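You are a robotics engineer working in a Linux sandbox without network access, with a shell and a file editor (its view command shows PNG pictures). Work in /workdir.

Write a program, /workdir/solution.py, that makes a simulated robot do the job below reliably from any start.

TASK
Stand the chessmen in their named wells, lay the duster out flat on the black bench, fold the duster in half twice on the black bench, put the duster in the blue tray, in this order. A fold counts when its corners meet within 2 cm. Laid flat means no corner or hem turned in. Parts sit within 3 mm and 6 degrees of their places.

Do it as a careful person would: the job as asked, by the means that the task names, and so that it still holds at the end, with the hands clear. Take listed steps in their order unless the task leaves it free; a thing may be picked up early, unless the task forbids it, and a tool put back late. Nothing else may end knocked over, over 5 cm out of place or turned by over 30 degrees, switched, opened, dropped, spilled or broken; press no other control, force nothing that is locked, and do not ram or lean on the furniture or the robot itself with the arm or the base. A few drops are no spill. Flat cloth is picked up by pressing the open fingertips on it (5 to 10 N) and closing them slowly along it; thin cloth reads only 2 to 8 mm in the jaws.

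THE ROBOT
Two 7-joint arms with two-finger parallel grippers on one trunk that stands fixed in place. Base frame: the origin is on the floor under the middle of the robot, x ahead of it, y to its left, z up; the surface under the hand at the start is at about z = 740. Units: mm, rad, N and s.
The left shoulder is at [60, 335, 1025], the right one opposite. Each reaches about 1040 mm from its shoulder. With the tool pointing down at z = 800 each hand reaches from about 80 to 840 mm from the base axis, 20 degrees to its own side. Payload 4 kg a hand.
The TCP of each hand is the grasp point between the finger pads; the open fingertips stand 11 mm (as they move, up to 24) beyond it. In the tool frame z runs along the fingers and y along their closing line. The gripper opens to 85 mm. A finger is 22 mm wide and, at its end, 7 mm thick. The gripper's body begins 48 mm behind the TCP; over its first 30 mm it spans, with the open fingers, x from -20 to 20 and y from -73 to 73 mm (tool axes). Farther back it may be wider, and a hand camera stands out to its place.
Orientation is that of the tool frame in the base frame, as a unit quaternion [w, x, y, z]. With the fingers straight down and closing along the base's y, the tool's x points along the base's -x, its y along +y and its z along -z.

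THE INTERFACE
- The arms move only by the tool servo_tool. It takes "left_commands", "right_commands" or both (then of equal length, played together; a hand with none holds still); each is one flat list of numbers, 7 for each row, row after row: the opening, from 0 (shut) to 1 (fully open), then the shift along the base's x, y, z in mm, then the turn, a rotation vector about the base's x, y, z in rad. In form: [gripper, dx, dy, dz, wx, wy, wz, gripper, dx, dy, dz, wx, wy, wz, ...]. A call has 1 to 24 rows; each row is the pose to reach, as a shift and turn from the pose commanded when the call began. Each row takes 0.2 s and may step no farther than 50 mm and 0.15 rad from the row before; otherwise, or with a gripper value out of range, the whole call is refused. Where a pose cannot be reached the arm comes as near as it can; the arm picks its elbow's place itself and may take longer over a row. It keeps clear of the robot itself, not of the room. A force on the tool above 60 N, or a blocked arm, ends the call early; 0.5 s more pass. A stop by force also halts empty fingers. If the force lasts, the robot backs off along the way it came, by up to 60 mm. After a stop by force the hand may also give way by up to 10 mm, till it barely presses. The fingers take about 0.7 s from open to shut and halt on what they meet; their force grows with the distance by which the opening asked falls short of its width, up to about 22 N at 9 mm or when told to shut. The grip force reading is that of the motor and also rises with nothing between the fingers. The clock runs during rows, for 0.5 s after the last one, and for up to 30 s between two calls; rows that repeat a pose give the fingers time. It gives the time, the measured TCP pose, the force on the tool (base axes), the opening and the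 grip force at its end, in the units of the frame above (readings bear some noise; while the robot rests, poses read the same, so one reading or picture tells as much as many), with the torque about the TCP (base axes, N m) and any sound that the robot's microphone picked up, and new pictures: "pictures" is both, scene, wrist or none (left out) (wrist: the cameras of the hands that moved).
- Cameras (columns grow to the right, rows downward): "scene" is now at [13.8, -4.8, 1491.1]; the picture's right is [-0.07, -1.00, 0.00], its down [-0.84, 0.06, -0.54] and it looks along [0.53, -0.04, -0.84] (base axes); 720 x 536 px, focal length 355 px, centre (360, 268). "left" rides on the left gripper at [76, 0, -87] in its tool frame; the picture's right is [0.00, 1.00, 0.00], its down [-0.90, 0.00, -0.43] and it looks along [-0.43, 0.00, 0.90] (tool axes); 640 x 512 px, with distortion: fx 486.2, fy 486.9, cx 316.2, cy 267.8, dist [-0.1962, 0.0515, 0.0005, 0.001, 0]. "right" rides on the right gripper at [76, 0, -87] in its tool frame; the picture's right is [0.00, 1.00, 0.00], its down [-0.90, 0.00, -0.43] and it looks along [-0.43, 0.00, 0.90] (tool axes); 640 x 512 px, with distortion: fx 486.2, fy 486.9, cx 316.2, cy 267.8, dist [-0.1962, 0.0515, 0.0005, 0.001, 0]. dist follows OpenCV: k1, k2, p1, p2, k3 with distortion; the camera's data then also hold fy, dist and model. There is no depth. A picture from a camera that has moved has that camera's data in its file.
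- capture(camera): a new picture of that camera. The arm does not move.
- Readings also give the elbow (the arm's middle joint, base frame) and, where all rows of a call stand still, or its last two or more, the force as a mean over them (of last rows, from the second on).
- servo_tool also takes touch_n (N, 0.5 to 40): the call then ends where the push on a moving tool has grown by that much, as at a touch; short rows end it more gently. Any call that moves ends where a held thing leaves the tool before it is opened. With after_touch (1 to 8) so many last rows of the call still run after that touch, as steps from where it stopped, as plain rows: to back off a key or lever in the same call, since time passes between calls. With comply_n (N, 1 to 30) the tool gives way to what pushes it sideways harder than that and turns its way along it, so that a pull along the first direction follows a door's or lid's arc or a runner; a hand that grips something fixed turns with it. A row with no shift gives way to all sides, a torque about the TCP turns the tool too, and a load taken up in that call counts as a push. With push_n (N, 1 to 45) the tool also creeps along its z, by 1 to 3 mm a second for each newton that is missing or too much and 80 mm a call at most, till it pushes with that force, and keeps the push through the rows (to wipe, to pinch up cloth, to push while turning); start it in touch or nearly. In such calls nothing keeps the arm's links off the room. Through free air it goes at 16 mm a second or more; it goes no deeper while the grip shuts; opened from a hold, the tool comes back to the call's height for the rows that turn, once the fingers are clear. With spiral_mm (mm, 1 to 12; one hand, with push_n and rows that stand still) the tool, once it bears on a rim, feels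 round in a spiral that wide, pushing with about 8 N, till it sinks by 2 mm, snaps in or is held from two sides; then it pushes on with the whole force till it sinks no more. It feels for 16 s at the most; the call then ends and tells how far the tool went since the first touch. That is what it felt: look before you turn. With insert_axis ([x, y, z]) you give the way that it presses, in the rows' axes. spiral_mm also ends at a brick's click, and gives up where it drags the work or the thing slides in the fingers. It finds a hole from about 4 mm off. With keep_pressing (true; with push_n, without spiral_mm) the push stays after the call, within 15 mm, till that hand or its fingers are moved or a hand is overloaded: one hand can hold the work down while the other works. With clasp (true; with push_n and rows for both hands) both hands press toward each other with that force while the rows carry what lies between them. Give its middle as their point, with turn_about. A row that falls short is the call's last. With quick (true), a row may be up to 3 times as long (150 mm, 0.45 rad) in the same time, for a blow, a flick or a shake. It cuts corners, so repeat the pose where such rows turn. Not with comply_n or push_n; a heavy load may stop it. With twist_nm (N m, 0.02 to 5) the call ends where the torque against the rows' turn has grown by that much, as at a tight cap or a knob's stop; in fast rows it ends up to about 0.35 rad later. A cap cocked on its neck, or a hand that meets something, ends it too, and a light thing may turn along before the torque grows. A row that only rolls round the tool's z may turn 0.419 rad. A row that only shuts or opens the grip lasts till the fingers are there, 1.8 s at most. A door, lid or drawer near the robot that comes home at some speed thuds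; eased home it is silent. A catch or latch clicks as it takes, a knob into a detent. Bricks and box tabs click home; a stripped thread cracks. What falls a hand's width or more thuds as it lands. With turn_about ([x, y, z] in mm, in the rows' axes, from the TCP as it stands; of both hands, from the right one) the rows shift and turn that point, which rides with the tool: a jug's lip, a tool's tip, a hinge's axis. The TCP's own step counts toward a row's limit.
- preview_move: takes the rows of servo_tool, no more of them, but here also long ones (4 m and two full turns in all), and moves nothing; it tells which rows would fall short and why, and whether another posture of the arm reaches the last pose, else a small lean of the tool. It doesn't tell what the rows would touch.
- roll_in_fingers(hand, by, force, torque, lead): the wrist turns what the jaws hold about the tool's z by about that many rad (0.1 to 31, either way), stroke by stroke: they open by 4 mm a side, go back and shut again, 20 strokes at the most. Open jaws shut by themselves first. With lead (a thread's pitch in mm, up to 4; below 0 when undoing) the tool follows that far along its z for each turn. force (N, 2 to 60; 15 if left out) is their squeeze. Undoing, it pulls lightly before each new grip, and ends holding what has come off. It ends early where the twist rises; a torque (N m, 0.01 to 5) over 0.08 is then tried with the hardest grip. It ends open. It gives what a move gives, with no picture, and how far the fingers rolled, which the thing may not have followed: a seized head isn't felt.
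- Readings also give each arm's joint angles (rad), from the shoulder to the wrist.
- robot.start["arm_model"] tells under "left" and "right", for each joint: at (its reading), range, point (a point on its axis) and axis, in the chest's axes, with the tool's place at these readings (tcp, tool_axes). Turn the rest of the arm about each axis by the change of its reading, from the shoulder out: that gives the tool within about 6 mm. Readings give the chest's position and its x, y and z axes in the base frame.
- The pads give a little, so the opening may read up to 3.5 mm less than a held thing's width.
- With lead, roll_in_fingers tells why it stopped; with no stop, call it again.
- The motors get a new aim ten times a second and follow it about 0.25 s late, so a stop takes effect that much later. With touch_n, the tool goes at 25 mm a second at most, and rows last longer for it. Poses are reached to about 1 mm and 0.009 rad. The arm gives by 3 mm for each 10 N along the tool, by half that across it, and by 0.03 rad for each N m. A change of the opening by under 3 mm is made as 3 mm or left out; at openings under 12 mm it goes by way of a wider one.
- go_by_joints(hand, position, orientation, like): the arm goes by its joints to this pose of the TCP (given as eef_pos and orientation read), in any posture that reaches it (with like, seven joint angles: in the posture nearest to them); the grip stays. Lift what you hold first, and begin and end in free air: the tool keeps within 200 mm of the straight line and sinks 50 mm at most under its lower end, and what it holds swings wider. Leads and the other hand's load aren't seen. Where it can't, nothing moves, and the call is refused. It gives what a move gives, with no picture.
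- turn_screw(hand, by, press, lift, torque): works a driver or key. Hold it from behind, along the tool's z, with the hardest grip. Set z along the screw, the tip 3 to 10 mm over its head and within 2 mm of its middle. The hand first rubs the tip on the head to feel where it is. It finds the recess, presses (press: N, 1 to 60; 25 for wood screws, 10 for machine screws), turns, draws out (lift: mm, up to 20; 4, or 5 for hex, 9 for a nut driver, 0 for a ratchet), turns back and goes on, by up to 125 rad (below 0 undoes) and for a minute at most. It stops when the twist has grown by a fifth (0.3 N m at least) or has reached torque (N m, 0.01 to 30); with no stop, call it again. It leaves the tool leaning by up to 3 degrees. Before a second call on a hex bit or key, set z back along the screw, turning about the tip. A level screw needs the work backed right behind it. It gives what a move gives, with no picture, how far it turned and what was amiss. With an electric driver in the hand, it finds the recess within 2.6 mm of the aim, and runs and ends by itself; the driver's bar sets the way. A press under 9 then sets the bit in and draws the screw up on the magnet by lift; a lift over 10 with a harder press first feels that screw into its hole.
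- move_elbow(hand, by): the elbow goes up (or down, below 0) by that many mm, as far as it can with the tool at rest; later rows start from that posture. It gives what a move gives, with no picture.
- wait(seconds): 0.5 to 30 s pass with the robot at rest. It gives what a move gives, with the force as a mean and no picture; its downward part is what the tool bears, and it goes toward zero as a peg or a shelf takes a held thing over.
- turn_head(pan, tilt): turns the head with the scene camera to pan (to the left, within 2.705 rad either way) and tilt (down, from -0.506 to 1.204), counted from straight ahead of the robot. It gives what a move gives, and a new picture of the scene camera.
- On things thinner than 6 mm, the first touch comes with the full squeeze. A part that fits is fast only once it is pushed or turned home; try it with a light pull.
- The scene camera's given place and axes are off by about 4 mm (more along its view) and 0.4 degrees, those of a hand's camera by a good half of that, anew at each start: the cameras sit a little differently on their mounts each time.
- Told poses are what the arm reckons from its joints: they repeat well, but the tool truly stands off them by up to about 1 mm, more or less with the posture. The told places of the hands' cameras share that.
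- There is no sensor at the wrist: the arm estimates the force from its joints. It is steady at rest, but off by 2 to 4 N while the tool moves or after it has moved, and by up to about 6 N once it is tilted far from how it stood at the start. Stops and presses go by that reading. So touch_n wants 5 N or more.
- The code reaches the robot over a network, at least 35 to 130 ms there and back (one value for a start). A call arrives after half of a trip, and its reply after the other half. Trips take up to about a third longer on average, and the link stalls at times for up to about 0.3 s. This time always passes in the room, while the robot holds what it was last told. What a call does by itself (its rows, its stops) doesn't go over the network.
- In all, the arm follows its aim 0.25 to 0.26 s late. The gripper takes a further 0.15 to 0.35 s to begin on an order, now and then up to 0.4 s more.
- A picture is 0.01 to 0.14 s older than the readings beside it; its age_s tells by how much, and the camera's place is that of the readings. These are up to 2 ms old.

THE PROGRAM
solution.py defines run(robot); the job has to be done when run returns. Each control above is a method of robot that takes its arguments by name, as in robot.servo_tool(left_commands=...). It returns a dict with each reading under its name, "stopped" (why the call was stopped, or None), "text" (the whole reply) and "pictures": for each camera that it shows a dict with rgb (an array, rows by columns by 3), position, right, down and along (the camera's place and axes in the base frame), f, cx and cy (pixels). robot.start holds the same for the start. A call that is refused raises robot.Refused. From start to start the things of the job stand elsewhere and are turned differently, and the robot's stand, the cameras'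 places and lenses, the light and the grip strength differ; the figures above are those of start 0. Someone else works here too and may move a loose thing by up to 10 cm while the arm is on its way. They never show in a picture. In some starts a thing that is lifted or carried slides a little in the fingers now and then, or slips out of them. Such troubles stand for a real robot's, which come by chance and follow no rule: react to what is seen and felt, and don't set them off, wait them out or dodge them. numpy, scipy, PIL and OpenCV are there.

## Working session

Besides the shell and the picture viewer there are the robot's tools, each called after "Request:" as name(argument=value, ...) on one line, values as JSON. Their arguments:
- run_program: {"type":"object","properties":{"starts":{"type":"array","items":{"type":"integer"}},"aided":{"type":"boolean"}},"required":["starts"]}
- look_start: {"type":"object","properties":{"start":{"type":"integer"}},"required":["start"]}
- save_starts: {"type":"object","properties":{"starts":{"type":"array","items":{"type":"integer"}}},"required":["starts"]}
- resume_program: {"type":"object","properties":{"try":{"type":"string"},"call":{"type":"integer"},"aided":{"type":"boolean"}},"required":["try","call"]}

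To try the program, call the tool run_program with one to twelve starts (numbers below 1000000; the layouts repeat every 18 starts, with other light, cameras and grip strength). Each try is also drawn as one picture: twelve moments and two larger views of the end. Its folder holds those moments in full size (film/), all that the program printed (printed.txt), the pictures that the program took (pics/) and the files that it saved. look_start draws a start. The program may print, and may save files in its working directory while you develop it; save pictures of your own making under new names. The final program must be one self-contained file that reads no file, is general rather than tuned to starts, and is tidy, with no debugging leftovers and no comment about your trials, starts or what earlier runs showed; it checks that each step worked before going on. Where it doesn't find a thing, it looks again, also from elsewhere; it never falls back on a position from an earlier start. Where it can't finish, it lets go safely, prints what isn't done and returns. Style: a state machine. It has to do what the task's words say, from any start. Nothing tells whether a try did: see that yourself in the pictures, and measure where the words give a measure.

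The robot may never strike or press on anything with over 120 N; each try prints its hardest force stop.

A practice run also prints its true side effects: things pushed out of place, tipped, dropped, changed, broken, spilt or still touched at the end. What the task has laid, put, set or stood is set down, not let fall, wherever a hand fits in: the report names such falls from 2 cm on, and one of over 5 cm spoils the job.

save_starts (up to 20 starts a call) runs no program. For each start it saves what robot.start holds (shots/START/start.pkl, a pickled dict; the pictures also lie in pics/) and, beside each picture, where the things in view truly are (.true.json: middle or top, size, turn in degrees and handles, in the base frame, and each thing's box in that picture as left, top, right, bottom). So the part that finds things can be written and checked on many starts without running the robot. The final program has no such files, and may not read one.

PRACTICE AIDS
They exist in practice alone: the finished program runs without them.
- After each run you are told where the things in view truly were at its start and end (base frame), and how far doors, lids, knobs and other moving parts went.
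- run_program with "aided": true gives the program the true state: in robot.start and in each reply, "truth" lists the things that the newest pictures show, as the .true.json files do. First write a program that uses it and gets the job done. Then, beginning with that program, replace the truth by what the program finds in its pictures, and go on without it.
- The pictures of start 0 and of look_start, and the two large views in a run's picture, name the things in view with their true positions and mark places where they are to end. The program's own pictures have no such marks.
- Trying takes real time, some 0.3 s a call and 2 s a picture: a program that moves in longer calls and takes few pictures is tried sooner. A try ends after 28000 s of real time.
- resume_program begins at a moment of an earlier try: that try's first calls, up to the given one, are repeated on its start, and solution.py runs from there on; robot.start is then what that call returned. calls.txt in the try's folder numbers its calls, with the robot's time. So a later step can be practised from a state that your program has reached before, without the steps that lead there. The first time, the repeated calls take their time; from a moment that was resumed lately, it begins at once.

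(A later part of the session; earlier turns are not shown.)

```bash
cd /workdir; cat src/d_colour.py src/h_duster.py src/m_clothjob.py dev/e.py dev/dbg.py dev/build.sh
```

```text
def channels(view):
    return cv2.GaussianBlur(view.rgb.astype(np.float32), (0, 0), 0.6).transpose(2, 0, 1)


def cleaned(mask, smallest):
    """The mask without specks and pinholes of fewer pixels than `smallest`."""
    for _ in range(2):
        _, labels, stats, _ = cv2.connectedComponentsWithStats(mask.astype(np.uint8))
        mask = ~(mask & (stats[:, cv2.CC_STAT_AREA] >= smallest)[labels])
    return mask


def red_mask(view):
    r, g, b = channels(view)
    excess = r - np.maximum(g, b)
    core = cleaned((excess > 0.42 * r) & (excess > 20) & (g - b < 0.2 * excess), 6)
    plateau = cv2.dilate(np.where(core, excess, 0), np.ones((5, 5)))
    glint = (np.minimum(g, b) > 75) & (excess > 0.12 * r + 8) & (g - b < 0.45 * excess)
    grown = core | glint | ((plateau > 0) & (excess > 0.5 * plateau))
    mask = ndimage.binary_propagation(core, mask=grown & (ndimage.distance_transform_edt(~core) < 9))
    return cleaned(mask & (glint | (excess > 0.45 * plateau)), 25) & view.valid


def yellow_mask(view):
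    r, g, b = channels(view)
    return cleaned((g - b > 0.42 * g) & (g - b > 18) & (g > 0.68 * r), 25) & view.valid


def blue_mask(view):
    r, g, b = channels(view)
    return cleaned((b - r > 0.35 * b) & (b - r > 25), 25) & view.valid


def paleness(view):
    """Log brightness of the weakest colour: high on the stand and the leaflet."""
    return np.log(channels(view).min(0) + 10)


def signed_distance(mask):
    """Pixels to the mask's outline, negative inside."""
    def distance(m):
        return cv2.distanceTransform(m.astype(np.uint8), cv2.DIST_L2, cv2.DIST_MASK_PRECISE)
    field = np.where(mask, 0.5 - distance(mask), distance(~mask) - 0.5)
    return cv2.GaussianBlur(field.astype(np.float32), (0, 0), 1.0)


def grow(mask, radius):
    size = 2 * int(radius) + 1
    disc = cv2.getStructuringElement(cv2.MORPH_ELLIPSE, (size, size))
    return cv2.dilate(mask.astype(np.uint8), disc) > 0


def blobs(mask, smallest=1):
    """The mask's connected parts as arrays of pixels, the largest first."""
    count, labels, stats, _ = cv2.connectedComponentsWithStats(mask.astype(np.uint8))
    order = sorted(range(1, count), key=lambda k: -stats[k, cv2.CC_STAT_AREA])
    return [np.argwhere(labels == k)[:, ::-1] for k in order
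            if stats[k, cv2.CC_STAT_AREA] >= smallest]


def silhouette(view, parts):
    """The pixels covered by convex parts, each given by its vertices."""
    mask = np.zeros(view.valid.shape, np.uint8)
    for part in parts:
        pixels = np.clip(view.project(part), -4000, 4000)
        cv2.fillConvexPoly(mask, cv2.convexHull(np.round(pixels * 8).astype(np.int32)), 1, shift=3)
    return mask > 0


class Plan:
    """A square grid over part of the bench; rows run along x, columns along y."""

    def __init__(self, low, high, cell):
        self.low, self.cell = np.array(low, float), cell
        axes = [np.arange(a, b, cell) for a, b in zip(low, high)]
        self.points = np.stack(np.meshgrid(*axes, indexing='ij'), -1)
        self.shape = self.points.shape[:2]

    def of(self, view, image, z=BENCH_Z):
        return view.sample(image, at_height(self.points, z))

    def pixels(self, xy):
        return ((np.asarray(xy, float)[..., :2] - self.low) / self.cell)[..., ::-1]

    def places(self, pixels):
        return self.low + self.cell * np.asarray(pixels, float)[..., ::-1]

    def value(self, image, xy):
        return pick(image, self.pixels(xy))



# ---------------------------------------------------------------- the duster's shape

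SIDE = 280.0
CLOTH_Z = BENCH_Z + 1.5


def fit_line(points):
    """A point on the best line, its direction (first point to last) and the points' scatter."""
    middle = points.mean(0)
    direction = np.linalg.svd(points - middle, full_matrices=False)[2][0]
    direction *= np.sign(direction @ (points[-1] - points[0])) or 1
    return middle, direction, np.std((points - middle) @ left_of(direction))


def crossing(a, along_a, b, along_b):
    slant = left_of(along_a) @ along_b
    return b + along_b * (left_of(along_a) @ (a - b)) / (slant if abs(slant) > 0.05 else 0.05)


class Tip:
    """A point of the duster's outline that sticks out, and how much it looks like a true corner."""

    def __init__(self, place, hems, marks):
        self.place, self.hems, self.marks = place, hems, marks
        self.inward = unit(hems[0] + hems[1])
        self.doubt = float(np.sum(np.log1p((marks / [0.22, 1.6, 0.5, 0.9, 0.035]) ** 2)))


class Shape:
    """The duster on the bench, as several views show it from above."""

    def __init__(self, views, hidden, around):
        self.plan = plan = Plan(np.round(around) - 330, np.round(around) + 330, 1.0)
        self.distances, self.shades, self.known = [], [], []
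        for view, covered in zip(views, hidden):
            yellow = plan.of(view, yellow_mask(view), CLOTH_Z) > 0.5
            self.known.append(plan.of(view, view.valid & ~covered, CLOTH_Z) > 0.99)
            self.distances.append(signed_distance(yellow | ~self.known[-1]))
            self.shades.append(cv2.GaussianBlur(plan.of(view, np.log(channels(view)[:2].mean(0) + 10),
                                                        CLOTH_Z), (0, 0), 1.5))
        seen = np.any(self.known, 0)
        found = blobs((np.max(self.distances, 0) < 0) & seen, 2000)
        if not found:
            raise Setback('the duster is not to be seen')
        self.mask = np.zeros(plan.shape, bool)
        self.mask[found[0][:, 1], found[0][:, 0]] = True
        self.whole = not (grow(self.mask, 3) & ~seen).any()
        self.area, self.centre = float(self.mask.sum()), plan.places(found[0].mean(0))
        self.outline = self._outline()

    def _outline(self):
        """The outline, counter-clockwise, a point to the millimetre."""
        contours, _ = cv2.findContours(self.mask.astype(np.uint8), cv2.RETR_EXTERNAL, cv2.CHAIN_APPROX_NONE)
        points = ndimage.gaussian_filter1d(self.plan.places(max(contours, key=len)[:, 0]), 1.0, 0, mode='wrap')
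        if cv2.contourArea(points.astype(np.float32), True) < 0:
            points = points[::-1]
        loop = np.concatenate([points, points[:1]])
        marks = np.append(0, np.cumsum(np.linalg.norm(np.diff(loop, axis=0), axis=1)))
        return np.stack([np.interp(np.arange(0, marks[-1] - 0.5), marks, c) for c in loop.T], 1)

    def stretch(self, first, last):
        return self.outline[np.arange(first, last) % len(self.outline)]

    def covers(self, points):
        return self.plan.value(self.mask, points) > 0.5

    def in_views(self, images, points):
        """Each view's values at the points; nan where it does not see them."""
        return np.array([np.where(self.plan.value(known, points) > 0.99, self.plan.value(image, points), np.nan)
                         for image, known in zip(images, self.known)])

    def tips(self):
        before = self.outline - np.roll(self.outline, 14, 0)
        after = np.roll(self.outline, -14, 0) - self.outline
        bend = wrap(np.arctan2(*after.T[::-1]) - np.arctan2(*before.T[::-1]))
        peaks = (bend == ndimage.maximum_filter1d(bend, 25, mode='wrap')) & (bend > 0.6)
        return sorted((self._tip(k) for k in np.flatnonzero(peaks)), key=lambda tip: tip.doubt)

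    def _tip(self, k):
        sides = self.stretch(k - 30, k - 3)[::-1], self.stretch(k + 4, k + 31)
        (a, along_a, scatter_a), (b, along_b, scatter_b) = map(fit_line, sides)
        angle = np.arccos(np.clip(along_a @ along_b, -1, 1))
        rounding = np.linalg.norm(self.stretch(k - 4, k + 5) - crossing(a, along_a, b, along_b), axis=1).min()
        raised = np.nan_to_num(-self.in_views(self.distances, np.concatenate(sides)), nan=0.5).max(0).mean()
        steps = Plan((4, 4), (36, 36), 2).points.reshape(-1, 2)
        wedge = self.outline[k] + steps[steps.sum(1) < 52] @ [along_a, along_b]
        shades = self.in_views(self.shades, wedge)
        uneven = np.median([np.std(s) for s in shades if not np.isnan(s).any()] or [0.2])
        marks = [angle - np.pi / 2, max(rounding - 1.5, 0), max(scatter_a, scatter_b), max(raised - 1, 0), uneven]
        return Tip(self.outline[k], (along_a, along_b), np.array(marks))


PRESS = 7.0


class Hold:
    """Where and how a hand pinches the duster."""

    def __init__(self, arm, place, yaw, opening, body, anchor=(0.0, 0.0)):
        self.arm, self.place, self.yaw, self.opening = arm, place, yaw, opening
        self.body = body                  # the way from the fingers into the cloth
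        self.anchor = np.array(anchor)    # the way to a finger that is to stay put
        self.turn = 0.0                   # how far the hand turns before it lets go

    def pose(self, rise=0.0):
        return at_height(self.place, BENCH_Z + fingertip_reach(self.opening) + rise), tool_frame(self.yaw)


def leaning_frame(arm, position, yaw):
    """The most upright hand at this yaw that reaches a position."""
    axis = np.cross(-UP, at_height(unit(position[:2] - arm.shoulder[:2]), 0))
    for swing in itertools.chain(*((a, -a) for a in np.radians(np.arange(0, 75, 3)))):
        frame = turn(swing * axis) @ tool_frame(yaw)
        span, bend, _, _ = arm.posture(position, frame)
        if 262 < span < 705 and 0.25 < bend < 1.9:
            return frame
    raise Setback(f'the {arm.name} hand cannot reach there')


def hand_points(position, frame, opening):
    steps = block((0, 0.5, 1), (0, 0.5, 1), np.linspace(0, 1, 6))
    return position + np.concatenate([a + steps * (b - a) for a, b in hand_boxes(opening)]) @ frame.T


class Cloth(Workplace):
    """States that lay out, fold and put away the duster."""

    def __init__(self, robot):
        super().__init__(robot)
        self.lane = self.shape = None

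    def find_tray(self):
        """Measures the tray, and with it the right hand camera's mounting."""
        arm, views = self.right, []
        tray = search_tray(self.body.aim_head((480, -250, BENCH_Z)))
        if tray is None:
            raise Setback('the tray is not to be seen')
        self.body.mount_errors.pop('right', None)
        self.tray, arm.grip = tray, FULL_OPENING
        for roll, distance in ((0.9, 340), (2.4, 270), (3.9, 340), (5.4, 270)):
            yaws = bearing(tray.centre - arm.shoulder[:2]) + roll + np.array([0, 0.3, -0.3, 0.6, -0.6])
            poses = self.look_poses(arm, tray.place((0, 0)), distance, 0.2, yaws, lean=-0.2)
            if poses:
                self.travel(arm, *poses[0][1:])
                view = self.body.look('right')
                seen = PlateView(Tray, view, fingers_in(view, arm))
                found = seen.fit(search_tray(view) or tray, (14, 7, 4, 2, 1.5), free_height=3)
                flog('tray view',found.pose,found.support,len(seen.which)) #DBG
                if found.support > 0.6:
                    if np.linalg.norm(found.centre - tray.centre) > 20:
                        views = []
                    self.tray = tray = found
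                    views.append(seen)
        if len(views) < 3:
            raise Setback('the tray could not be measured')
        self.body.mount_errors['right'], self.tray, gap = calibrate_camera(views, tray)
        flog('tray',self.body.mount_errors['right'][:3],np.degrees(self.body.mount_errors['right'][3:])*10,self.tray.pose,gap) #DBG

    def spot_duster(self):
        """The duster's rough place, by the head camera."""
        view = self.body.aim_head((480, -80, BENCH_Z))
        found = blobs(yellow_mask(view), 150)
        if not found:
            raise Setback('the duster is not to be seen')
        places = view.on_plane(found[0], BENCH_Z + 10)[:, :2]
        return (places.min(0) + places.max(0)) / 2

    def scan(self, centre):
        """Looks down on the duster with both hand cameras, from two places each."""
        views, hidden = [], []
        for twist in (-0.75, 0.75):
            paths = {}
            for arm in self.body.arms:
                yaw = -arm.side * np.pi / 2 + twist
                arm.grip = FULL_OPENING
                for back in range(190, 500, 30):
                    away = -back * heading(yaw) if back == 190 else \
                        -190 * heading(yaw) + (back - 190) * unit(arm.shoulder[:2] - centre)
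                    frame = tool_frame(bearing(-away), np.arctan2(np.linalg.norm(away), 400) - 0.36)
                    position = at_height(centre + away, BENCH_Z + 400) - frame @ CAMERA_IN_TOOL
                    if arm.can_reach(position, frame):
                        paths[arm] = arm.path([(position, frame)])
                        break
            self.body.play(paths)
            for arm in paths:
                views.append(self.body.look(arm.name))
                hidden.append(fingers_in(views[-1], arm))
        self.shape = Shape(views, hidden, centre)
        dump(self, views, hidden, centre) #DBG
        return self.shape

    def glide(self, ways, step=30.0):
        """Moves the hands in step through their waypoints (position, frame)."""
        paths = {arm: [(arm.grip, arm.position, arm.frame)] for arm in ways}
        for goals in zip(*ways.values()):
            legs = [(path, goal - path[-1][1], rotvec_of(frame @ path[-1][2].T))
                    for path, (goal, frame) in zip(paths.values(), goals)]
            count = int(np.ceil(max(max(np.linalg.norm(shift) / step, np.linalg.norm(rotvec) / 0.13, 1)
                                    for _, shift, rotvec in legs)))
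            for path, shift, rotvec in legs:
                grip, position, frame = path[-1]
                path += [(grip, position + t * shift, turn(t * rotvec) @ frame)
                         for t in np.arange(1, count + 1) / count]
        self.body.play({arm: path[1:] for arm, path in paths.items()})

    def lift(self, arms, by, step=30.0):
        self.glide({arm: [(arm.position + by * UP, arm.frame)] for arm in arms}, step)

    def press(self, holds, force=PRESS):
        self.body.servo({h.arm: [[h.arm.grip / FULL_OPENING, 0, 0, 0, 0, 0, 0]] * 8 for h in holds},
                        push_n=force)

    def pinch(self, holds):
        """Presses the open fingertips on the cloth and closes them along it; gives the holds that took."""
        for hold in holds:
            hold.arm.grip = hold.opening
        self.body.play({h.arm: h.arm.path([h.pose(130)]) for h in holds})
        self.glide({h.arm: [h.pose(30)] for h in holds})
        self.glide({h.arm: [h.pose(5)] for h in holds}, 8)
        self.press(holds)
        rows = {}
        for hold in holds:
            openings = [*np.linspace(hold.opening, 14, 4)[1:], 0]
            rows[hold.arm] = [[o / FULL_OPENING, *hold.anchor * (hold.opening - o) / 2, 0, 0, 0, 0]
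                              for o in openings]
            hold.arm.grip = 0.0
        self.body.servo(rows, push_n=PRESS)
        self.body.servo({h.arm: [[0, 0, 0, rise, 0, 0, 0] for rise in (8, 16, 26, 36)] for h in holds})
        for h in holds: flog('  pinched',h.arm.name,h.place,h.arm.opening,h.arm.reading('grip_force')) #DBG
        return [hold for hold in holds if hold.arm.opening > 0.8]

    def unpinch(self, holds):
        """Presses the fingertips on the bench and opens them, which spreads the pleat again."""
        self.press(holds, 5.0)
        rows = {}
        for hold in holds:
            anchor = turn_z(hold.turn)[:2, :2] @ hold.anchor
            rows[hold.arm] = [[o / FULL_OPENING, *-anchor * o / 2, 0, 0, 0, 0]
                              for o in np.linspace(14, hold.opening + 2, 3)]
            hold.arm.grip = hold.opening + 2
        self.body.servo(rows, push_n=5.0)
        self.body.servo({h.arm: [[h.arm.grip / FULL_OPENING, 0, 0, rise, 0, 0, 0]
                                 for rise in (10, 25, 60, 100, 140)] for h in holds})

    def settle_yaw(self, hold, turn_by, points):
        """Chooses which way round the hand goes; tells whether it can pinch there at all."""
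        options = []
        for yaw in (hold.yaw, hold.yaw + np.pi):
            hold.yaw = yaw
            position, frame = hold.pose()
            roll = hold.arm.posture(position, frame)[2] - np.pi
            worst = max(abs(roll), abs(roll + turn_by))
            if (hold.arm.can_reach(position, frame) and hold.arm.can_reach(position + 130 * UP, frame)
                    and worst < 2.6 and hand_clearance(position, frame, hold.opening, points) > 8):
                options.append((worst, yaw))
        if options:
            hold.yaw, hold.turn = min(options)[1], turn_by
        return bool(options)

    def tip_hold(self, arm, tip, partner=None):
        """A pinch along the tip's middle line, so that no crease is left across a corner."""
        inset, opening = (27, 32) if tip.doubt < 5 else (30, 46)
        across = left_of(tip.inward)
        anchor = (0, 0) if partner is None else across * np.sign(across @ (partner.place - tip.place))
        return Hold(arm, tip.place + inset * tip.inward, bearing(tip.inward), opening, tip.inward, anchor)

    def pair_holds(self, left_tip, right_tip, obstacles):
        """Holds for two tips and the way (+1 or -1 along the lane) that the cloth then trails."""
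        holds = [self.tip_hold(self.left, left_tip, right_tip), self.tip_hold(self.right, right_tip, left_tip)]
        ahead = -left_of(unit(left_tip.place - right_tip.place))
        sides = [hold.body @ ahead for hold in holds]
        trail = np.sign(sum(s / (1 + t.doubt) for s, t in zip(sides, (left_tip, right_tip))))
        for order in (holds, holds[::-1]):
            points = obstacles
            for hold in order:
                side = sides[holds.index(hold)]
                goal = self.lane.axes @ [np.sign(side) if abs(side) > 0.3 else trail, -hold.arm.side]
                if not self.settle_yaw(hold, wrap(bearing(goal) - bearing(hold.body)), points):
                    break
                points = np.concatenate([points, hand_points(*hold.pose(), hold.opening + 40)])
            else:
                return holds, trail
        return None, 0

    def lane_pose(self, hold, along, across, z):
        position = self.lane.place((along, across), z)
        return position, leaning_frame(hold.arm, position, hold.yaw + hold.turn)

    def hang(self, holds, along, width, z):
        self.glide({h.arm: [(h.arm.position + 110 * UP, leaning_frame(h.arm, h.arm.position + 110 * UP, h.yaw))]
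                    for h in holds})
        halfway = {h.arm: at_height((h.arm.position[:2] + self.lane.place((along, h.arm.side * width / 2))[:2]) / 2,
                                    z - 40) for h in holds}
        self.glide({h.arm: [(halfway[h.arm], leaning_frame(h.arm, halfway[h.arm], h.yaw + h.turn / 2)),
                            self.lane_pose(h, along, h.arm.side * width / 2, z)] for h in holds}, 40)

    def shake(self, holds):
        swing = at_height(45 * self.lane.axes[:, 0], 0)
        rows = [[0, *(k * swing), 0, 0, 0] for k in (1, 1, -1, -1, 1, 1, -1, -1, 0, 0, 0, 0, 0)]
        self.body.servo({h.arm: rows for h in holds}, quick=True)

    def lay(self, holds, trail, width, profile):
        """Drags the hanging duster down onto the lane; `profile` has (distance still to go, height)."""
        end = -trail * (SIDE / 2 - 19)
        self.glide({h.arm: [self.lane_pose(h, end + trail * togo, h.arm.side * width / 2, BENCH_Z + 24 + rise)
                            for togo, rise in profile] for h in holds}, 28)
class Both(Cloth,Chess): pass
def run(robot):
    job=Both(robot); b=job.body; L,R=b.arms
    job.survey(); job.spots=[]; job.calibrate(); job.park(L); job.find_tray(); job.park(R)
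    ymax=job.stand.solid[:,1].min(); ymin=job.tray.centre[1]+110
    job.lane=Plate(job.tray.centre[0]+20,min((ymax+ymin)/2-10,max(ymin+170,-60)),0); flog('lane',job.lane.pose)
    c=job.spot_duster(); hist=[]
    for it in range(7):
      try:
        s=job.scan(c); tips=s.tips(); obs=job.obstacles(); t=true_duster(b); hist.append(f"{t['lies_open']:.2f}" if t else '?')
        if s.area>.95*SIDE**2 and max(t.doubt for t in tips[:4])<7: break
        opts=[]
        for a,bb in itertools.permutations(tips[:7],2):
            d=np.linalg.norm(a.place-bb.place); u=unit(a.place-bb.place)
            if d<130 or u[1]<-.5: continue
            holds,trail=job.pair_holds(a,bb,obs)
            if holds:
                diag=min(-a.inward@u,bb.inward@u)
                opts.append((a.doubt+bb.doubt+3*(d>290)+3*max(diag-.8,0)/.2-u[1]-d/150+.5*(trail<0),holds,trail,a,bb))
        holds=None
        if opts:
            cost,holds,trail,a,bb=min(opts,key=lambda o:o[0]); flog(' pair',a.place,a.doubt,bb.place,bb.doubt,'trail',trail,'cost',cost)
        else:
            for a,arm in itertools.product(tips,(R,L)):
                h=job.tip_hold(arm,a)
                if job.settle_yaw(h,wrap(job.lane.yaw-bearing(h.body)),obs): holds=[h]; trail=1; flog(' single',a.place,a.doubt); break
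            job.park(L if arm is R else R)
        held=job.pinch(holds)
        if not held: hist.append('miss'); job.lift([h.arm for h in holds],100); continue
        if len(held)<len(holds):
            o=[h.arm for h in holds if h not in held][0]; job.lift([o],120); job.park(o); trail=1; held[0].turn=wrap(job.lane.yaw-bearing(held[0].body))
            if abs(held[0].arm.roll-np.pi+held[0].turn)>2.6: held[0].turn=0
        if len(held)==2:
            w=np.linalg.norm(L.position-R.position); job.hang(held,trail*120,w,1120)
            F0=[a.reading('contact_force') for a in b.arms]; n=int(np.clip((350-w)/2/4,1,24)); 
            for rep in range(1):
                st=b.servo({a:[[0,*(job.lane.axes[:,1]*a.side*(350-w)/2*(k+1)/n),0,0,0,0] for k in range(n)] for a in b.arms},touch_n=5)
            w2=np.linalg.norm(L.position-R.position); flog('  stretch',w,w2,st,*[a.reading('contact_force')-f for a,f in zip(b.arms,F0)],L.opening,R.opening)
            w=w2-6; job.glide({h.arm:[job.lane_pose(h,trail*120,h.arm.side*w/2,1120)] for h in held})
            job.shake(held); b.look('scene'); t=true_duster(b); flog('  hanging',t and np.array(t['own_corners']),L.opening,R.opening)
            hist.append(f'[2:{w2:.0f}]')
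            job.lay(held,trail,w,[(410,320),(400,255),(300,190),(100,35),(0,3)])
        else:
            job.hang(held,150,0,1170); job.shake(held); hist.append('[1]')
            job.lay(held,1,0,[(450,385),(60,45),(-20,3)])
        job.unpinch(held); c=job.lane.centre
      except Setback as e:
        hist.append('ERR'); flog('ERR',e); log(it,e)
        for a in b.arms: a.set_grip(60); a.shift(60*UP)
        job.park(); c=job.spot_duster()
    else: job.scan(c); hist.append(f"{true_duster(b)['lies_open']:.2f}")
    print(*hist)

# ---- DEV ONLY
import time as _time, json as _json
_T0=_time.time()
def log(*a):
    print(*[np.round(v,1).tolist() if isinstance(v,np.ndarray) else (round(float(v),2) if isinstance(v,(float,np.floating)) else v) for v in a],flush=True)
def brief(arm,tag=''):
    r=arm.body.readings; log(tag,'t',r['t'],arm.name[0],arm.position,'F',arm.reading('contact_force'),'o',arm.opening,'g',arm.reading('grip_force'),(r['stopped'] or '')[:40],'rt',round(_time.time()-_T0))
def truth(body,name='duster',cam='scene'):
    if cam: body.look(cam)
    out=[t for t in body.readings.get('truth',[]) if t['name']==name]
    if name=='duster':
        if not out: return None
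        t=out[0]; log('duster',np.array(t['own_corners']).astype(int).tolist(),'open',t['lies_open'],'top',t['top_z'],'t',body.readings['t'],'rt',round(_time.time()-_T0)); return np.array(t['own_corners'],float)
    return out
def loadpic(path):
    path=path[:-4] if path.endswith('.png') else path
    d=_json.load(open(path+'.json')); d['rgb']=cv2.imread(path+'.png')[:,:,::-1].copy(); return d
def crop(path,size=90,out=450):
    v=View(loadpic(path)); bl=blobs(yellow_mask(v))
    if not bl: return cv2.resize(v.rgb,(out,out))
    c=((bl[0].min(0)+bl[0].max(0))/2).astype(int); size=max(size,int(np.ptp(bl[0],axis=0).max()/2+10))
    im=cv2.copyMakeBorder(v.rgb,500,500,500,500,cv2.BORDER_CONSTANT)[c[1]+500-size:c[1]+500+size,c[0]+500-size:c[0]+500+size]
    im=cv2.resize(im,(out,out),interpolation=cv2.INTER_CUBIC); p=path.split('/'); cv2.putText(im,p[-3][-7:]+' '+p[-1][:5],(3,14),0,.5,(0,255,0),1); return im
def sheet(ims,cols=4,out='pics/m.png'):
    ims=list(ims)
    while len(ims)%cols: ims.append(ims[0]*0)
    cv2.imwrite(out,np.vstack([np.hstack(ims[i:i+cols]) for i in range(0,len(ims),cols)])[:,:,::-1])
import pickle as _pickle
_LOG=[]; _N=[0]
def flog(*a):
    if not _LOG: _LOG.append(open('log.txt','w'))
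    print(*[np.round(v,1).tolist() if isinstance(v,np.ndarray) else (round(float(v),2) if isinstance(v,(float,np.floating)) else v) for v in a],file=_LOG[0],flush=True)
def true_duster(body):
    t=[t for t in body.readings.get('truth') or [] if t['name']=='duster']
    return t[0] if t else None
def draw_shape(shape,views,C=None):
    p=shape.plan; im=np.median([p.of(v,v.rgb,CLOTH_Z) for v in views[:1]],0).astype(np.uint8).copy()
    P=lambda q:tuple(np.round(p.pixels(q)).astype(int))
    for q in shape.outline[::3]: cv2.circle(im,P(q),0,(255,255,255),-1)
    if C is not None:
        for c in C: cv2.circle(im,P(c),5,(0,255,0) if c[2]<745 else (0,255,255),1)
    im=im[::-1,::-1].copy(); Q=lambda q:tuple(int(v) for v in np.array(im.shape[1::-1])-1-P(q))
    for t in shape.tips()[:7]: cv2.putText(im,f'{t.doubt:.0f}',Q(t.place-14*t.inward-[5,-5]),0,.55,(255,60,60),2)
    return im[110:-110,110:-110]
def dump(job,views,hidden,centre):
    t=true_duster(job.body); C=np.array(t['own_corners']) if t else None; s=job.shape
    flog('scan',_N[0],'area',s.area/SIDE**2,'true',t and t['lies_open'],C,'t',job.body.readings['t'],'rt',_time.time()-_T0)
    for tip in s.tips()[:6]: flog('   tip',tip.place,tip.doubt,np.round(tip.marks,2).tolist(),'true' if C is not None and np.linalg.norm(C-at_height(tip.place,741),axis=1).min()<7 else '')
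    cv2.imwrite(f'scan{_N[0]:02d}.png',draw_shape(s,views,C)[:,:,::-1])
    _pickle.dump(dict(centre=centre,truth=t,views=[dict(jpg=cv2.imencode('.jpg',v.rgb,[1,97])[1],valid=np.packbits(v.valid),hidden=np.packbits(h),f=v.f,centre=v.centre,position=v.position,axes=v.axes) for v,h in zip(views,hidden)]),open(f'scan{_N[0]:02d}.pkl','wb')); _N[0]+=1
def load_scan(path):
    d=_pickle.load(open(path,'rb')); views=[]; hidden=[]
    for q in d['views']:
        v=View.__new__(View); v.rgb=cv2.imdecode(q['jpg'],1); sh=v.rgb.shape[:2]; un=lambda a:np.unpackbits(a)[:sh[0]*sh[1]].reshape(sh)>0
        v.valid=un(q['valid']); v.f,v.centre,v.position,v.axes=q['f'],q['centre'],q['position'],q['axes']; views.append(v); hidden.append(un(q['hidden']))
    return views,hidden,d['centre'],d['truth']
#!/bin/bash
# build.sh [experiment.py ...] : concatenates the sources into solution.py
cd /workdir
cat src/*.py dev/dbg.py > dev/lib.py
if [ -n "$1" ]; then cat dev/lib.py "$@" > solution.py; else cat src/*.py > solution.py; fi
python3 -m py_compile solution.py
```

```bash
cd /workdir; cat src/k_chessjob.py src/g_hand.py
```

```text
# ---------------------------------------------------------------- the job

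CAMERA_IN_TOOL = np.array([76.0, 0.0, -87.0])
PAD_HALF_LENGTH = 19.0
LEANS = np.radians([0, 10, -10, 20, -20, 30, -30])


def surface_points(man):
    """Points about 6 mm apart that enclose a chessman."""
    ring = heading(np.arange(10) * np.pi / 5).T
    levels = np.append(np.arange(0, man.kind.height, 6.0), man.kind.height)
    points = []
    for z in levels:
        near = man.kind.points[np.abs(man.kind.points[:, 2] - z) < 4]
        radius = np.hypot(near[:, 0], near[:, 1]).max() if len(near) else 10.0
        points.append(at_height(radius * ring, z))
    return man.place(np.concatenate(points))


def grasp_pose(kind, foot, yaw, lean):
    """The hand's pose for holding a standing chessman by its head."""
    frame = tool_frame(yaw, lean)
    pad_middle = foot + (kind.tip_height + PAD_HALF_LENGTH) * UP
    return pad_middle - (fingertip_reach(kind.width) - PAD_HALF_LENGTH) * frame[:, 2], frame


class Workplace:
    """What is known about the bench, and safe ways over it."""

    def __init__(self, robot):
        self.body = Body(robot)
        self.left, self.right = self.body.arms
        self.stand = self.leaflet = self.tray = None
        self.loose = []    # chessmen on the bench
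        self.seated = {}   # chessmen by well
        self.spots = []    # red things not yet looked at closely

    def seated_man(self, well):
        man = self.seated[well]
        return Man(man.kind, self.stand.place(WELLS[well], WELL_FLOOR), turn_z(self.stand.yaw) @ man.frame)

    @property
    def men(self):
        return self.loose + [self.seated_man(well) for well in self.seated]

    def obstacles(self, but=None):
        """Points on everything that the hands must keep clear of."""
        points = [surface_points(man) for man in self.men if man is not but]
        for spot in self.spots:
            points += [surface_points(Man(KINDS['KING'], at_height(spot, BENCH_Z), np.eye(3)))]
        if self.stand:
            points.append(self.stand.place(Plan(-Stand.half, Stand.half + 1, 10).points.reshape(-1, 2)))
        if self.leaflet:
            points.append(self.leaflet.points)
        if self.tray:
            points.append(self.tray.place(edge_model(Tray.half, 0)[0][::2]))
        return np.concatenate(points) if points else np.zeros((0, 3))

    def travel(self, arm, goal, frame, load=None, but=None, step=45.0):
        """Goes up, over and down to a pose, at the lowest height that is clear.

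        `load` holds points of what is carried, in the tool frame.
        """
        goal, start, points = np.asarray(goal, float), arm.position, self.obstacles(but)
        outward = unit((start + goal)[:2] / 2 - arm.shoulder[:2])

        def safe(position, row_frame):
            span = arm.posture(position, row_frame)[0]
            if not 250 < span < 728 or hand_clearance(position, row_frame, arm.grip, points) < 14:
                return False
            if load is None:
                return True
            carried = position + load @ row_frame.T
            near = points[np.linalg.norm(points - carried.mean(0), axis=1) < 80]
            return not len(near) or np.linalg.norm(near[:, None] - carried, axis=2).min() > 14

        lowest = min(start[2], goal[2])
        for rise, bow in itertools.product(np.arange(0, 330, 20), (0, 70)):
            height = lowest + rise
            first, last = at_height(start, max(height, start[2])), at_height(goal, max(height, goal[2]))
            across = [(last, frame)]
            if bow:
                across.insert(0, ((first + last) / 2 + at_height(bow * outward, 0), None))
            if all(safe(*row[1:]) for row in arm.path(across, 25.0, start=first)):
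                ends = [(first, None)] if first[2] > start[2] + 1 else []
                return arm.move(*ends, *across, *([(goal, frame)] if last[2] > goal[2] + 1 else []), step=step)
        raise Setback(f'no clear way for the {arm.name} hand')

    def park(self, *arms):
        """Takes the hands out of the head camera's view of the bench."""
        for arm in arms or self.body.arms:
            place = np.array([380.0, 560.0 if arm is self.left else -480.0, 1060.0])
            if np.linalg.norm(arm.position - place) > 20:
                self.travel(arm, place, tool_frame(arm.side * np.pi / 2))

    def look_poses(self, arm, target, distance, slant, yaws, lean=0.0):
        """Hand poses from which its camera sees the target `slant` off the vertical."""
        points, poses = self.obstacles(), []
        for yaw in yaws:
            frame = tool_frame(yaw, max(slant - 0.42, lean))
            eye = target + distance * at_height(-np.sin(slant) * heading(yaw), np.cos(slant))
            position = eye - frame @ CAMERA_IN_TOOL
            if arm.can_reach(position, frame) and hand_clearance(position, frame, arm.grip, points) > 18:
                poses.append((yaw, position, frame))
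        return poses

    def effort(self, arm, position, frame):
        """A measure of how far the wrist must turn for a pose, and of how near its limit it gets."""
        roll = arm.posture(position, frame)[2]
        return abs(roll - arm.roll) + 4 * max(abs(roll - np.pi) - 2.3, 0)


class Chess(Workplace):
    """States that stand the chessmen in their wells. The left hand does this work."""

    def __init__(self, robot):
        super().__init__(robot)
        self.labels = None
        self.man = self.well = self.grasp = self.held = None

    def survey(self):
        """Looks over the bench with the head camera."""
        self.park()
        view = self.body.aim_head((480, 170, BENCH_Z))
        hidden = robot_in(view, self.body)
        stand, strength = search_stand(view, hidden, (250, -350), (850, 700))
        if strength < 0.3:
            raise Setback('the stand is not to be seen')
        if not self.stand or np.linalg.norm(stand.centre - self.stand.centre) > 25:
            half_turns = np.round((self.stand.yaw - stand.yaw) / np.pi) if self.stand else 0
            self.stand = Stand(*stand.centre, stand.yaw + np.pi * half_turns)
        self.leaflet = find_leaflet(view, hidden | grow(silhouette(view, [stand.solid]), 3)) or self.leaflet
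        red = red_mask(view) & ~hidden
        if self.leaflet:
            red &= ~silhouette(view, [self.leaflet.solid]) | ~grow(white_mask(view, hidden), 3)
            red &= ~ndimage.binary_erosion(silhouette(view, [self.leaflet.solid]), iterations=8)
        self.loose = [man for man in self.loose
                      if grow(red, 3)[silhouette(view, man.parts) & ~hidden].mean() > 0.7]
        self.spots = red_spots(view, red & ~self.known_red(view, 4))
        flog('survey',self.stand.pose,'spots',np.array(self.spots),'leaflet',self.leaflet and self.leaflet.solid[:2,:2]) #DBG
        return self.calibrate if self.labels is None else self.identify

    def known_red(self, view, margin):
        return grow(silhouette(view, [part for man in self.men for part in man.parts]), margin)

    def stand_view(self):
        view = self.body.look('left')
        return PlateView(Stand, view, fingers_in(view, self.left))

    def calibrate(self):
        """Measures the stand and the hand camera's mounting from all round, and reads the labels."""
        arm, stand, views = self.left, self.stand, []
        arm.set_grip(FULL_OPENING)
        self.body.mount_errors.pop('left', None)
        base = bearing(stand.centre - arm.shoulder[:2])
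        for roll, distance in ((0.8, 270), (2.35, 240), (3.9, 270), (5.45, 240)):
            yaws = base + roll + np.array([0, 0.3, -0.3, 0.6, -0.6])
            poses = self.look_poses(arm, stand.place((0, 0)), distance, 0.36, yaws)
            if not poses:
                continue
            self.travel(arm, *poses[0][1:])
            seen = self.stand_view()
            guess, _ = search_stand(seen.view, ~seen.clear, stand.centre - 120, stand.centre + 120)
            found = seen.locate(guess, free_height=3)
            flog('calib view',found.pose[:2],np.degrees(found.yaw),found.support) #DBG
            if found.support > 0.6:
                if np.linalg.norm(found.centre - stand.centre) > 12:
                    views = []
                self.stand = stand = found
                views.append(seen)
        if len(views) < 3:
            raise Setback('the stand could not be measured')
        error, stand, gap = calibrate_camera(views, stand)
        labels, match = read_labels(views, stand)
        flog('calib',np.round(error[:3],2).tolist(),np.degrees(error[3:]).round(2).tolist(),stand.pose[:2],np.degrees(stand.yaw),'gap',gap,labels,match) #DBG
        if gap > 0.8 or match < 0.15:
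            raise Setback('the stand could not be read')
        self.body.mount_errors['left'], self.stand, self.labels = error, stand, labels
        return self.identify

    def red_view(self):
        view = self.body.look('left')
        return RedView(view, fingers_in(view, self.left) | yellow_mask(view))

    def identify(self):
        """Looks at a red thing from the side to tell which chessman it is."""
        if not self.spots:
            return self.choose
        arm = self.left
        spot = min(self.spots, key=lambda s: np.linalg.norm(s - arm.position[:2]))
        others = [s for s in self.spots if s is not spot] + [man.position[:2] for man in self.men]

        def crowding(yaw):
            offsets = (np.reshape(others, (-1, 2)) - spot) @ turn_z(yaw)[:2, :2]
            return np.sum((np.abs(offsets[:, 0]) < 115) * np.maximum(42 - np.abs(offsets[:, 1]), 0))

        poses = self.look_poses(arm, at_height(spot, BENCH_Z + 30), 260, 0.8, np.arange(24) * np.pi / 12)
        for _ in range(3):
            if not poses:
                break
            yaw, position, frame = min(poses, key=lambda p: crowding(p[0]) + 3 * self.effort(arm, *p[1:]))
            poses = [p for p in poses if abs(wrap(p[0] - yaw)) > 0.7]
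            self.travel(arm, position, frame)
            self.recognise(self.red_view())
            if not any(s is spot for s in self.spots):
                return self.identify
        self.spots = [s for s in self.spots if s is not spot]
        return self.identify

    def recognise(self, red):
        """Adds the chessmen that this view shows beyond doubt."""
        view = red.view
        known = self.known_red(view, 3)
        for pixels in blobs(red.mask, 300):
            rows = pixels[:, 1], pixels[:, 0]
            place = view.on_plane(pixels.mean(0), BENCH_Z + 25)
            offset = place - view.position
            if (known[rows].mean() > 0.3 or not red.clear[rows].all() or np.linalg.norm(offset) > 380
                    or np.hypot(*offset[:2]) < -0.7 * offset[2]):
                continue
            fits = standing_men(red, pixels, KINDS.values())
            best, rival = fits[0], next(man for man in fits if man.kind is not fits[0].kind)
            explained = grow(silhouette(view, best.parts), 3)[rows].mean()
            log('  fit',best.kind.name,best.position[:2],np.degrees(best.facing),best.misfit,rival.kind.name,rival.misfit,explained) #DBG
            if best.misfit < 0.45 and rival.misfit > 1.4 * best.misfit and explained > 0.97:
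                best.sighting = red
                self.loose.append(best)
                self.spots = [s for s in self.spots if np.linalg.norm(s - best.middle[:2]) > 35]

    def choose(self):
        """Picks the next chessman, in the leaflet's order, with its well and the way to hold it."""
        free = [well for well in range(len(WELLS)) if well not in self.seated]
        if not free:
            return self.inspect
        options = []
        for man, well in itertools.product(self.loose, free):
            rank = list(KINDS).index(man.kind.name)
            if self.labels[well] == man.kind.name and not any(o[0] < rank for o in options):
                plan = self.plan_transfer(man, well)
                if plan:
                    options.append((rank, plan[0], man, well, plan[1]))
        if not options:
            raise Setback('no chessman that is still wanted can be taken')
        _, cost, self.man, self.well, self.grasp = min(options, key=lambda o: o[:2])
        log('choose',self.man.kind.name,self.man.position[:2],'well',self.well,np.degrees(np.array(self.grasp)),cost) #DBG
        return self.take

    def grasp_cost(self, kind, foot, yaw, lean, opening, points):
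        position, frame = grasp_pose(kind, foot, yaw, lean)
        if not all(self.left.can_reach(position + rise * UP, frame) for rise in (0, 110)):
            return np.inf
        gap = hand_clearance(position, frame, opening, points)
        roll = self.left.posture(position, frame)[2]
        return np.inf if gap < 2.5 else 40 / min(gap, 16) + 2 * max(abs(roll - np.pi) - 2.2, 0)

    def plan_transfer(self, man, well):
        """The cheapest (cost, (yaw to take it, lean, yaw to set it)), or None."""
        kind, points = man.kind, self.obstacles(but=man)
        seat = self.stand.place(WELLS[well], WELL_FLOOR)
        offsets = np.arange(2) * np.pi if kind.name == 'KNIGHT' else np.arange(24) * np.pi / 12
        best = (np.inf, None)
        for lean in LEANS:
            if best[0] < 5 + 12 * abs(lean):
                break
            takes = [self.grasp_cost(kind, man.position, man.facing + o, lean, kind.width + 14, points)
                     for o in offsets]
            sets = [self.grasp_cost(kind, seat, self.stand.yaw + o, lean, kind.width + 9, points)
                    for o in offsets]
            for (a, take), (b, put) in itertools.product(zip(offsets, takes), zip(offsets, sets)):
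                if kind.facets and abs(wrap(a - b, 2 * np.pi / kind.facets)) > 0.01:
                    continue
                twist = abs(wrap(man.facing + a - self.stand.yaw - b))
                cost = take + put + 12 * abs(lean) + 0.3 * twist
                if cost < best[0]:
                    best = (cost, (a, lean, b))
        return best if best[1] else None

    def take(self):
        """Closes in on the chessman with a look at each stage, grips it and lifts it."""
        arm, man, (offset, lean, _) = self.left, self.man, self.grasp
        kind = man.kind
        arm.grip = FULL_OPENING
        for rise in (110, kind.height - kind.tip_height + 12):
            position, frame = grasp_pose(kind, man.position, man.facing + offset, lean)
            if rise > 100:
                self.travel(arm, position + rise * UP, frame)
            else:
                arm.move((position + rise * UP, frame), grip=kind.width + 14)
            red = self.red_view()
            seen = fit_man(man, [red], SLIDING[:3 if kind.facets else 2])
            log('  hover',seen.position[:2],np.degrees(seen.facing),seen.misfit) #DBG
            if seen.misfit > 0.9 or np.linalg.norm(seen.position - man.position) > 5:
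                self.loose.remove(man)
                self.spots.append(man.position[:2])
                raise Setback(f'the {kind.name.lower()} is not where it was')
            man.position, man.frame = seen.position, seen.frame
        position, frame = grasp_pose(kind, man.position, man.facing + offset, lean)
        arm.move((position + rise * UP, frame))
        if arm.shift(-rise * UP, step=8, touch_n=9):
            raise Setback('the hand met something on the way down')
        arm.set_grip(kind.width + 3)
        arm.set_grip(0)
        brief(arm,'  gripped') #DBG
        self.loose.remove(man)
        if not -4.5 < arm.opening - kind.width < 3:
            raise Setback(f'the {kind.name.lower()} is not in the fingers')
        if kind.facets:
            man.frame = turn_z(swing_and_yaw(arm.frame)[1] - offset)
        man = fit_man(man, [self.red_view()], SLIDING[:2])
        self.hold(man)
        log('  standing in grip',self.held.position,man.misfit) #DBG
        arm.shift(30 * UP, step=15)
        return self.carry

    def hold(self, man):
        """Notes a chessman's pose in the tool frame."""
        arm = self.left
        self.held = Man(man.kind, (man.position - arm.position) @ arm.frame, arm.frame.T @ man.frame)

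    def in_hand(self):
        arm, held = self.left, self.held
        return Man(held.kind, arm.position + arm.frame @ held.position, arm.frame @ held.frame)

    def check_hold(self, red):
        """Measures how the chessman now sits in the fingers."""
        arm, man = self.left, self.in_hand()
        x, y, z = arm.frame.T
        pivot = arm.position + 8 * z - man.position
        freedom = [[*x, 0, 0, 0], [*y, 0, 0, 0], [*z, 0, 0, 0],
                   [*np.cross(pivot, 0.02 * y), *0.02 * y], [*np.cross(pivot, 0.02 * x), *0.02 * x]]
        seen = fit_man(man, [red], freedom, rounds=4, stiffness=[3, 10, 1, 1, 5])
        log('  in hand',(seen.position-man.position)@arm.frame,np.degrees(rotvec_of(seen.frame@man.frame.T)@arm.frame),seen.misfit,'o',arm.opening) #DBG
        return seen

    def carry(self):
        """Brings the chessman over its well and lines it up by sight."""
        arm, (_, lean, offset) = self.left, self.grasp
        self.check_hold(self.red_view())
        frame = tool_frame(self.stand.yaw + offset, lean)
        load = surface_points(self.held)
        for gap in (45, 5):
            foot = self.stand.place(WELLS[self.well], STAND_TOP + gap)
            if gap > 10:
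                self.travel(arm, foot - frame @ self.held.position, frame, load, step=35)
            else:
                arm.move((foot - frame @ self.held.position, frame), step=20)
            red = self.red_view()
            self.check_hold(red)
            stand = PlateView(Stand, red.view, ~red.clear).fit(self.stand, (4, 2, 1.5))
            log('  stand',stand.pose[:2],np.degrees(stand.yaw),stand.support) #DBG
            if stand.support < 0.5:
                raise Setback('the stand is not where it was')
            self.stand = stand
        return self.seat

    def seat(self):
        """Lowers the chessman into its well, lets go and looks at the result."""
        arm, kind = self.left, self.held.kind
        for _ in range(3):
            miss = self.stand.place(WELLS[self.well], 0) - at_height(self.in_hand().position, 0)
            log('  miss',np.round(miss,2).tolist()) #DBG
            if np.linalg.norm(miss) < 0.35:
                break
            arm.shift(miss)
        arm.shift((WELL_FLOOR - 4 - self.in_hand().position[2]) * UP, step=3, touch_n=7)
        brief(arm,'  down'); log('  foot',self.in_hand().position,self.stand.place(WELLS[self.well])) #DBG
        if self.in_hand().position[2] > STAND_TOP - 5:
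            raise Setback('the chessman did not go into its well')
        arm.set_grip(kind.width + 9)
        self.seated[self.well] = Man(kind, np.zeros(3), np.eye(3))
        self.held = None
        arm.shift((kind.height - kind.tip_height + 50) * UP, step=20)
        seen = fit_man(self.seated_man(self.well), [self.red_view()], SLIDING)
        log('  seated',self.stand.local(seen.position)-WELLS[self.well],np.degrees(wrap(seen.facing-self.stand.yaw)),seen.misfit,'t',self.body.readings['t'],'rt',_time.time()-_T0) #DBG
        return self.choose

    def inspect(self):
        self.park()
        return None


# ---------------------------------------------------------------- the hand's shape

def finger_boxes(opening):
    """Boxes (low and high corner, tool frame) around the pads, fingers and their links."""
    tip, pad = fingertip_reach(opening), opening / 2
    one_side = [((-11, pad, tip - 38), (11, pad + 7.5, tip)),
                ((-8, pad, tip - 38), (8, pad + 13, tip - 5)),
                ((-18, max(pad - 6, 0), tip - 52), (18, pad + 30, tip - 37)),
                ((-20, max(pad - 20, 0), tip - 68), (20, min(pad + 42, 73), tip - 52)),
                ((-20, 0, -100), (20, 63 + 0.12 * opening, tip - 68))]
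    other_side = [((a[0], -b[1], a[2]), (b[0], -a[1], b[2])) for a, b in one_side]
    return np.array(one_side + other_side, float)


WRIST_BOXES = np.array([((-38, -38, -150), (38, 38, -85)), ((-52, -20, -128), (0, 20, -80)),
                        ((30, -24, -128), (100, 24, -76)), ((0, -48, -195), (90, 48, -125)),
                        ((-48, -48, -360), (48, 48, -150))], float)


def hand_boxes(opening):
    return np.concatenate([finger_boxes(opening), WRIST_BOXES])


def hand_clearance(position, frame, opening, points):
    """The least distance from the hand to any of the points."""
    local = (points - position) @ frame
    local = local[(np.abs(local[:, :2]).max(1) < 140) & (local[:, 2] < 65)]
    if len(local) == 0:
        return 40.0
    boxes = hand_boxes(opening)
    outside = np.maximum(np.maximum(boxes[:, 0] - local[:, None], local[:, None] - boxes[:, 1]), 0)
    return min(float(np.sqrt((outside ** 2).sum(2).min())), 40.0)


def hand_corners(position, frame, boxes):
    return [position + block(*box.T) @ frame.T for box in boxes]


def fingers_in(view, arm):
    """The pixels of a hand's own camera that its fingers cover."""
    parts = hand_corners(arm.position, arm.frame, finger_boxes(max(arm.opening, 0))[[0, 1, 2, 5, 6, 7]])
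    return grow(silhouette(view, parts), 8)


def robot_in(view, body):
    """The pixels of the head camera that the arms cover."""
    parts = []
    for arm in body.arms:
        joints = [arm.shoulder - 170 * UP, arm.shoulder, arm.reading('elbow'),
                  arm.position - WRIST_TO_TCP * arm.frame[:, 2]]
        for a, b in zip(joints, joints[1:]):
            parts += [ball(62, a + t * (b - a)) for t in np.linspace(0, 1, 12)]
        parts += hand_corners(arm.position, arm.frame, hand_boxes(arm.opening))
    ahead = [part for part in parts if ((part - view.position) @ view.axes[:, 2]).min() > 10]
    return grow(silhouette(view, ahead), 3)


# ---------------------------------------------------------------- the other things on the bench

LEAFLET_WIDTH, LEAFLET_DEPTH, LEAFLET_HEIGHT = 420.0, 195.0, 265.0
BENCH_PLAN = Plan((150, -860), (1150, 860), 4.0)


def white_mask(view, hidden):
    """Bright, nearly colourless pixels."""
    colours, pale = channels(view), paleness(view)
    under = view.sample(pale, at_height(BENCH_PLAN.points[40:130, 110:320], BENCH_Z))
    return (pale > np.median(under) + 0.45) & (colours.min(0) > 0.68 * colours.max(0)) & ~hidden


class Leaflet:
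    """The tent card at the back of the bench, given by the ends of its front foot."""

    def __init__(self, right_end, left_end):
        along = unit(left_end - right_end)
        spare = max(LEAFLET_WIDTH - np.linalg.norm(left_end - right_end), 0) + 5
        start, back = right_end - spare * along, -left_of(along)
        length = np.linalg.norm(left_end - right_end) + 2 * spare
        u, v = np.meshgrid(np.linspace(0, length, 36), np.linspace(0, LEAFLET_DEPTH, 41))
        rise = LEAFLET_HEIGHT * (1 - np.abs(2 * v / LEAFLET_DEPTH - 1))
        sheet = at_height(start + u[..., None] * along + v[..., None] * back, BENCH_Z + rise)
        self.points = sheet.reshape(-1, 3)
        self.solid = sheet[::20, ::35].reshape(-1, 3)


def find_leaflet(view, hidden):
    """Finds the straight front foot of the largest white thing."""
    white = cleaned(white_mask(view, hidden), 40)
    face = BENCH_PLAN.of(view, white) > 0.5
    face = cv2.morphologyEx(face.astype(np.uint8), cv2.MORPH_CLOSE, np.ones((5, 5))) > 0
    face[:75] = False
    found = blobs(face, 1500)
    if not found:
        return None
    columns = np.unique(found[0][:, 0])
    foot = BENCH_PLAN.places([(c, found[0][found[0][:, 0] == c, 1].min()) for c in columns])
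    lines = [np.abs((foot - a) @ left_of(unit(b - a))) < 5
             for a, b in itertools.combinations(foot[::5], 2) if abs(bearing(b - a) - np.pi / 2) < 0.8]
    if not lines:
        return None
    on_line = foot[max(lines, key=np.sum)]
    return Leaflet(on_line[0], on_line[-1])


def red_spots(view, mask):
    """Rough places of the red things in a mask; a long blob gives one for each end."""
    spots = []
    for pixels in blobs(mask, 12):
        places = view.on_plane(pixels, BENCH_Z + 25)[:, :2]
        area = len(pixels) * (np.linalg.norm(view.on_plane(pixels[0], BENCH_Z) - view.position) / view.f) ** 2
        if area > 250 and 150 < places[:, 0].mean() < 900 and abs(places[:, 1].mean()) < 800:
            spots.append(places.mean(0))
    return spots
```

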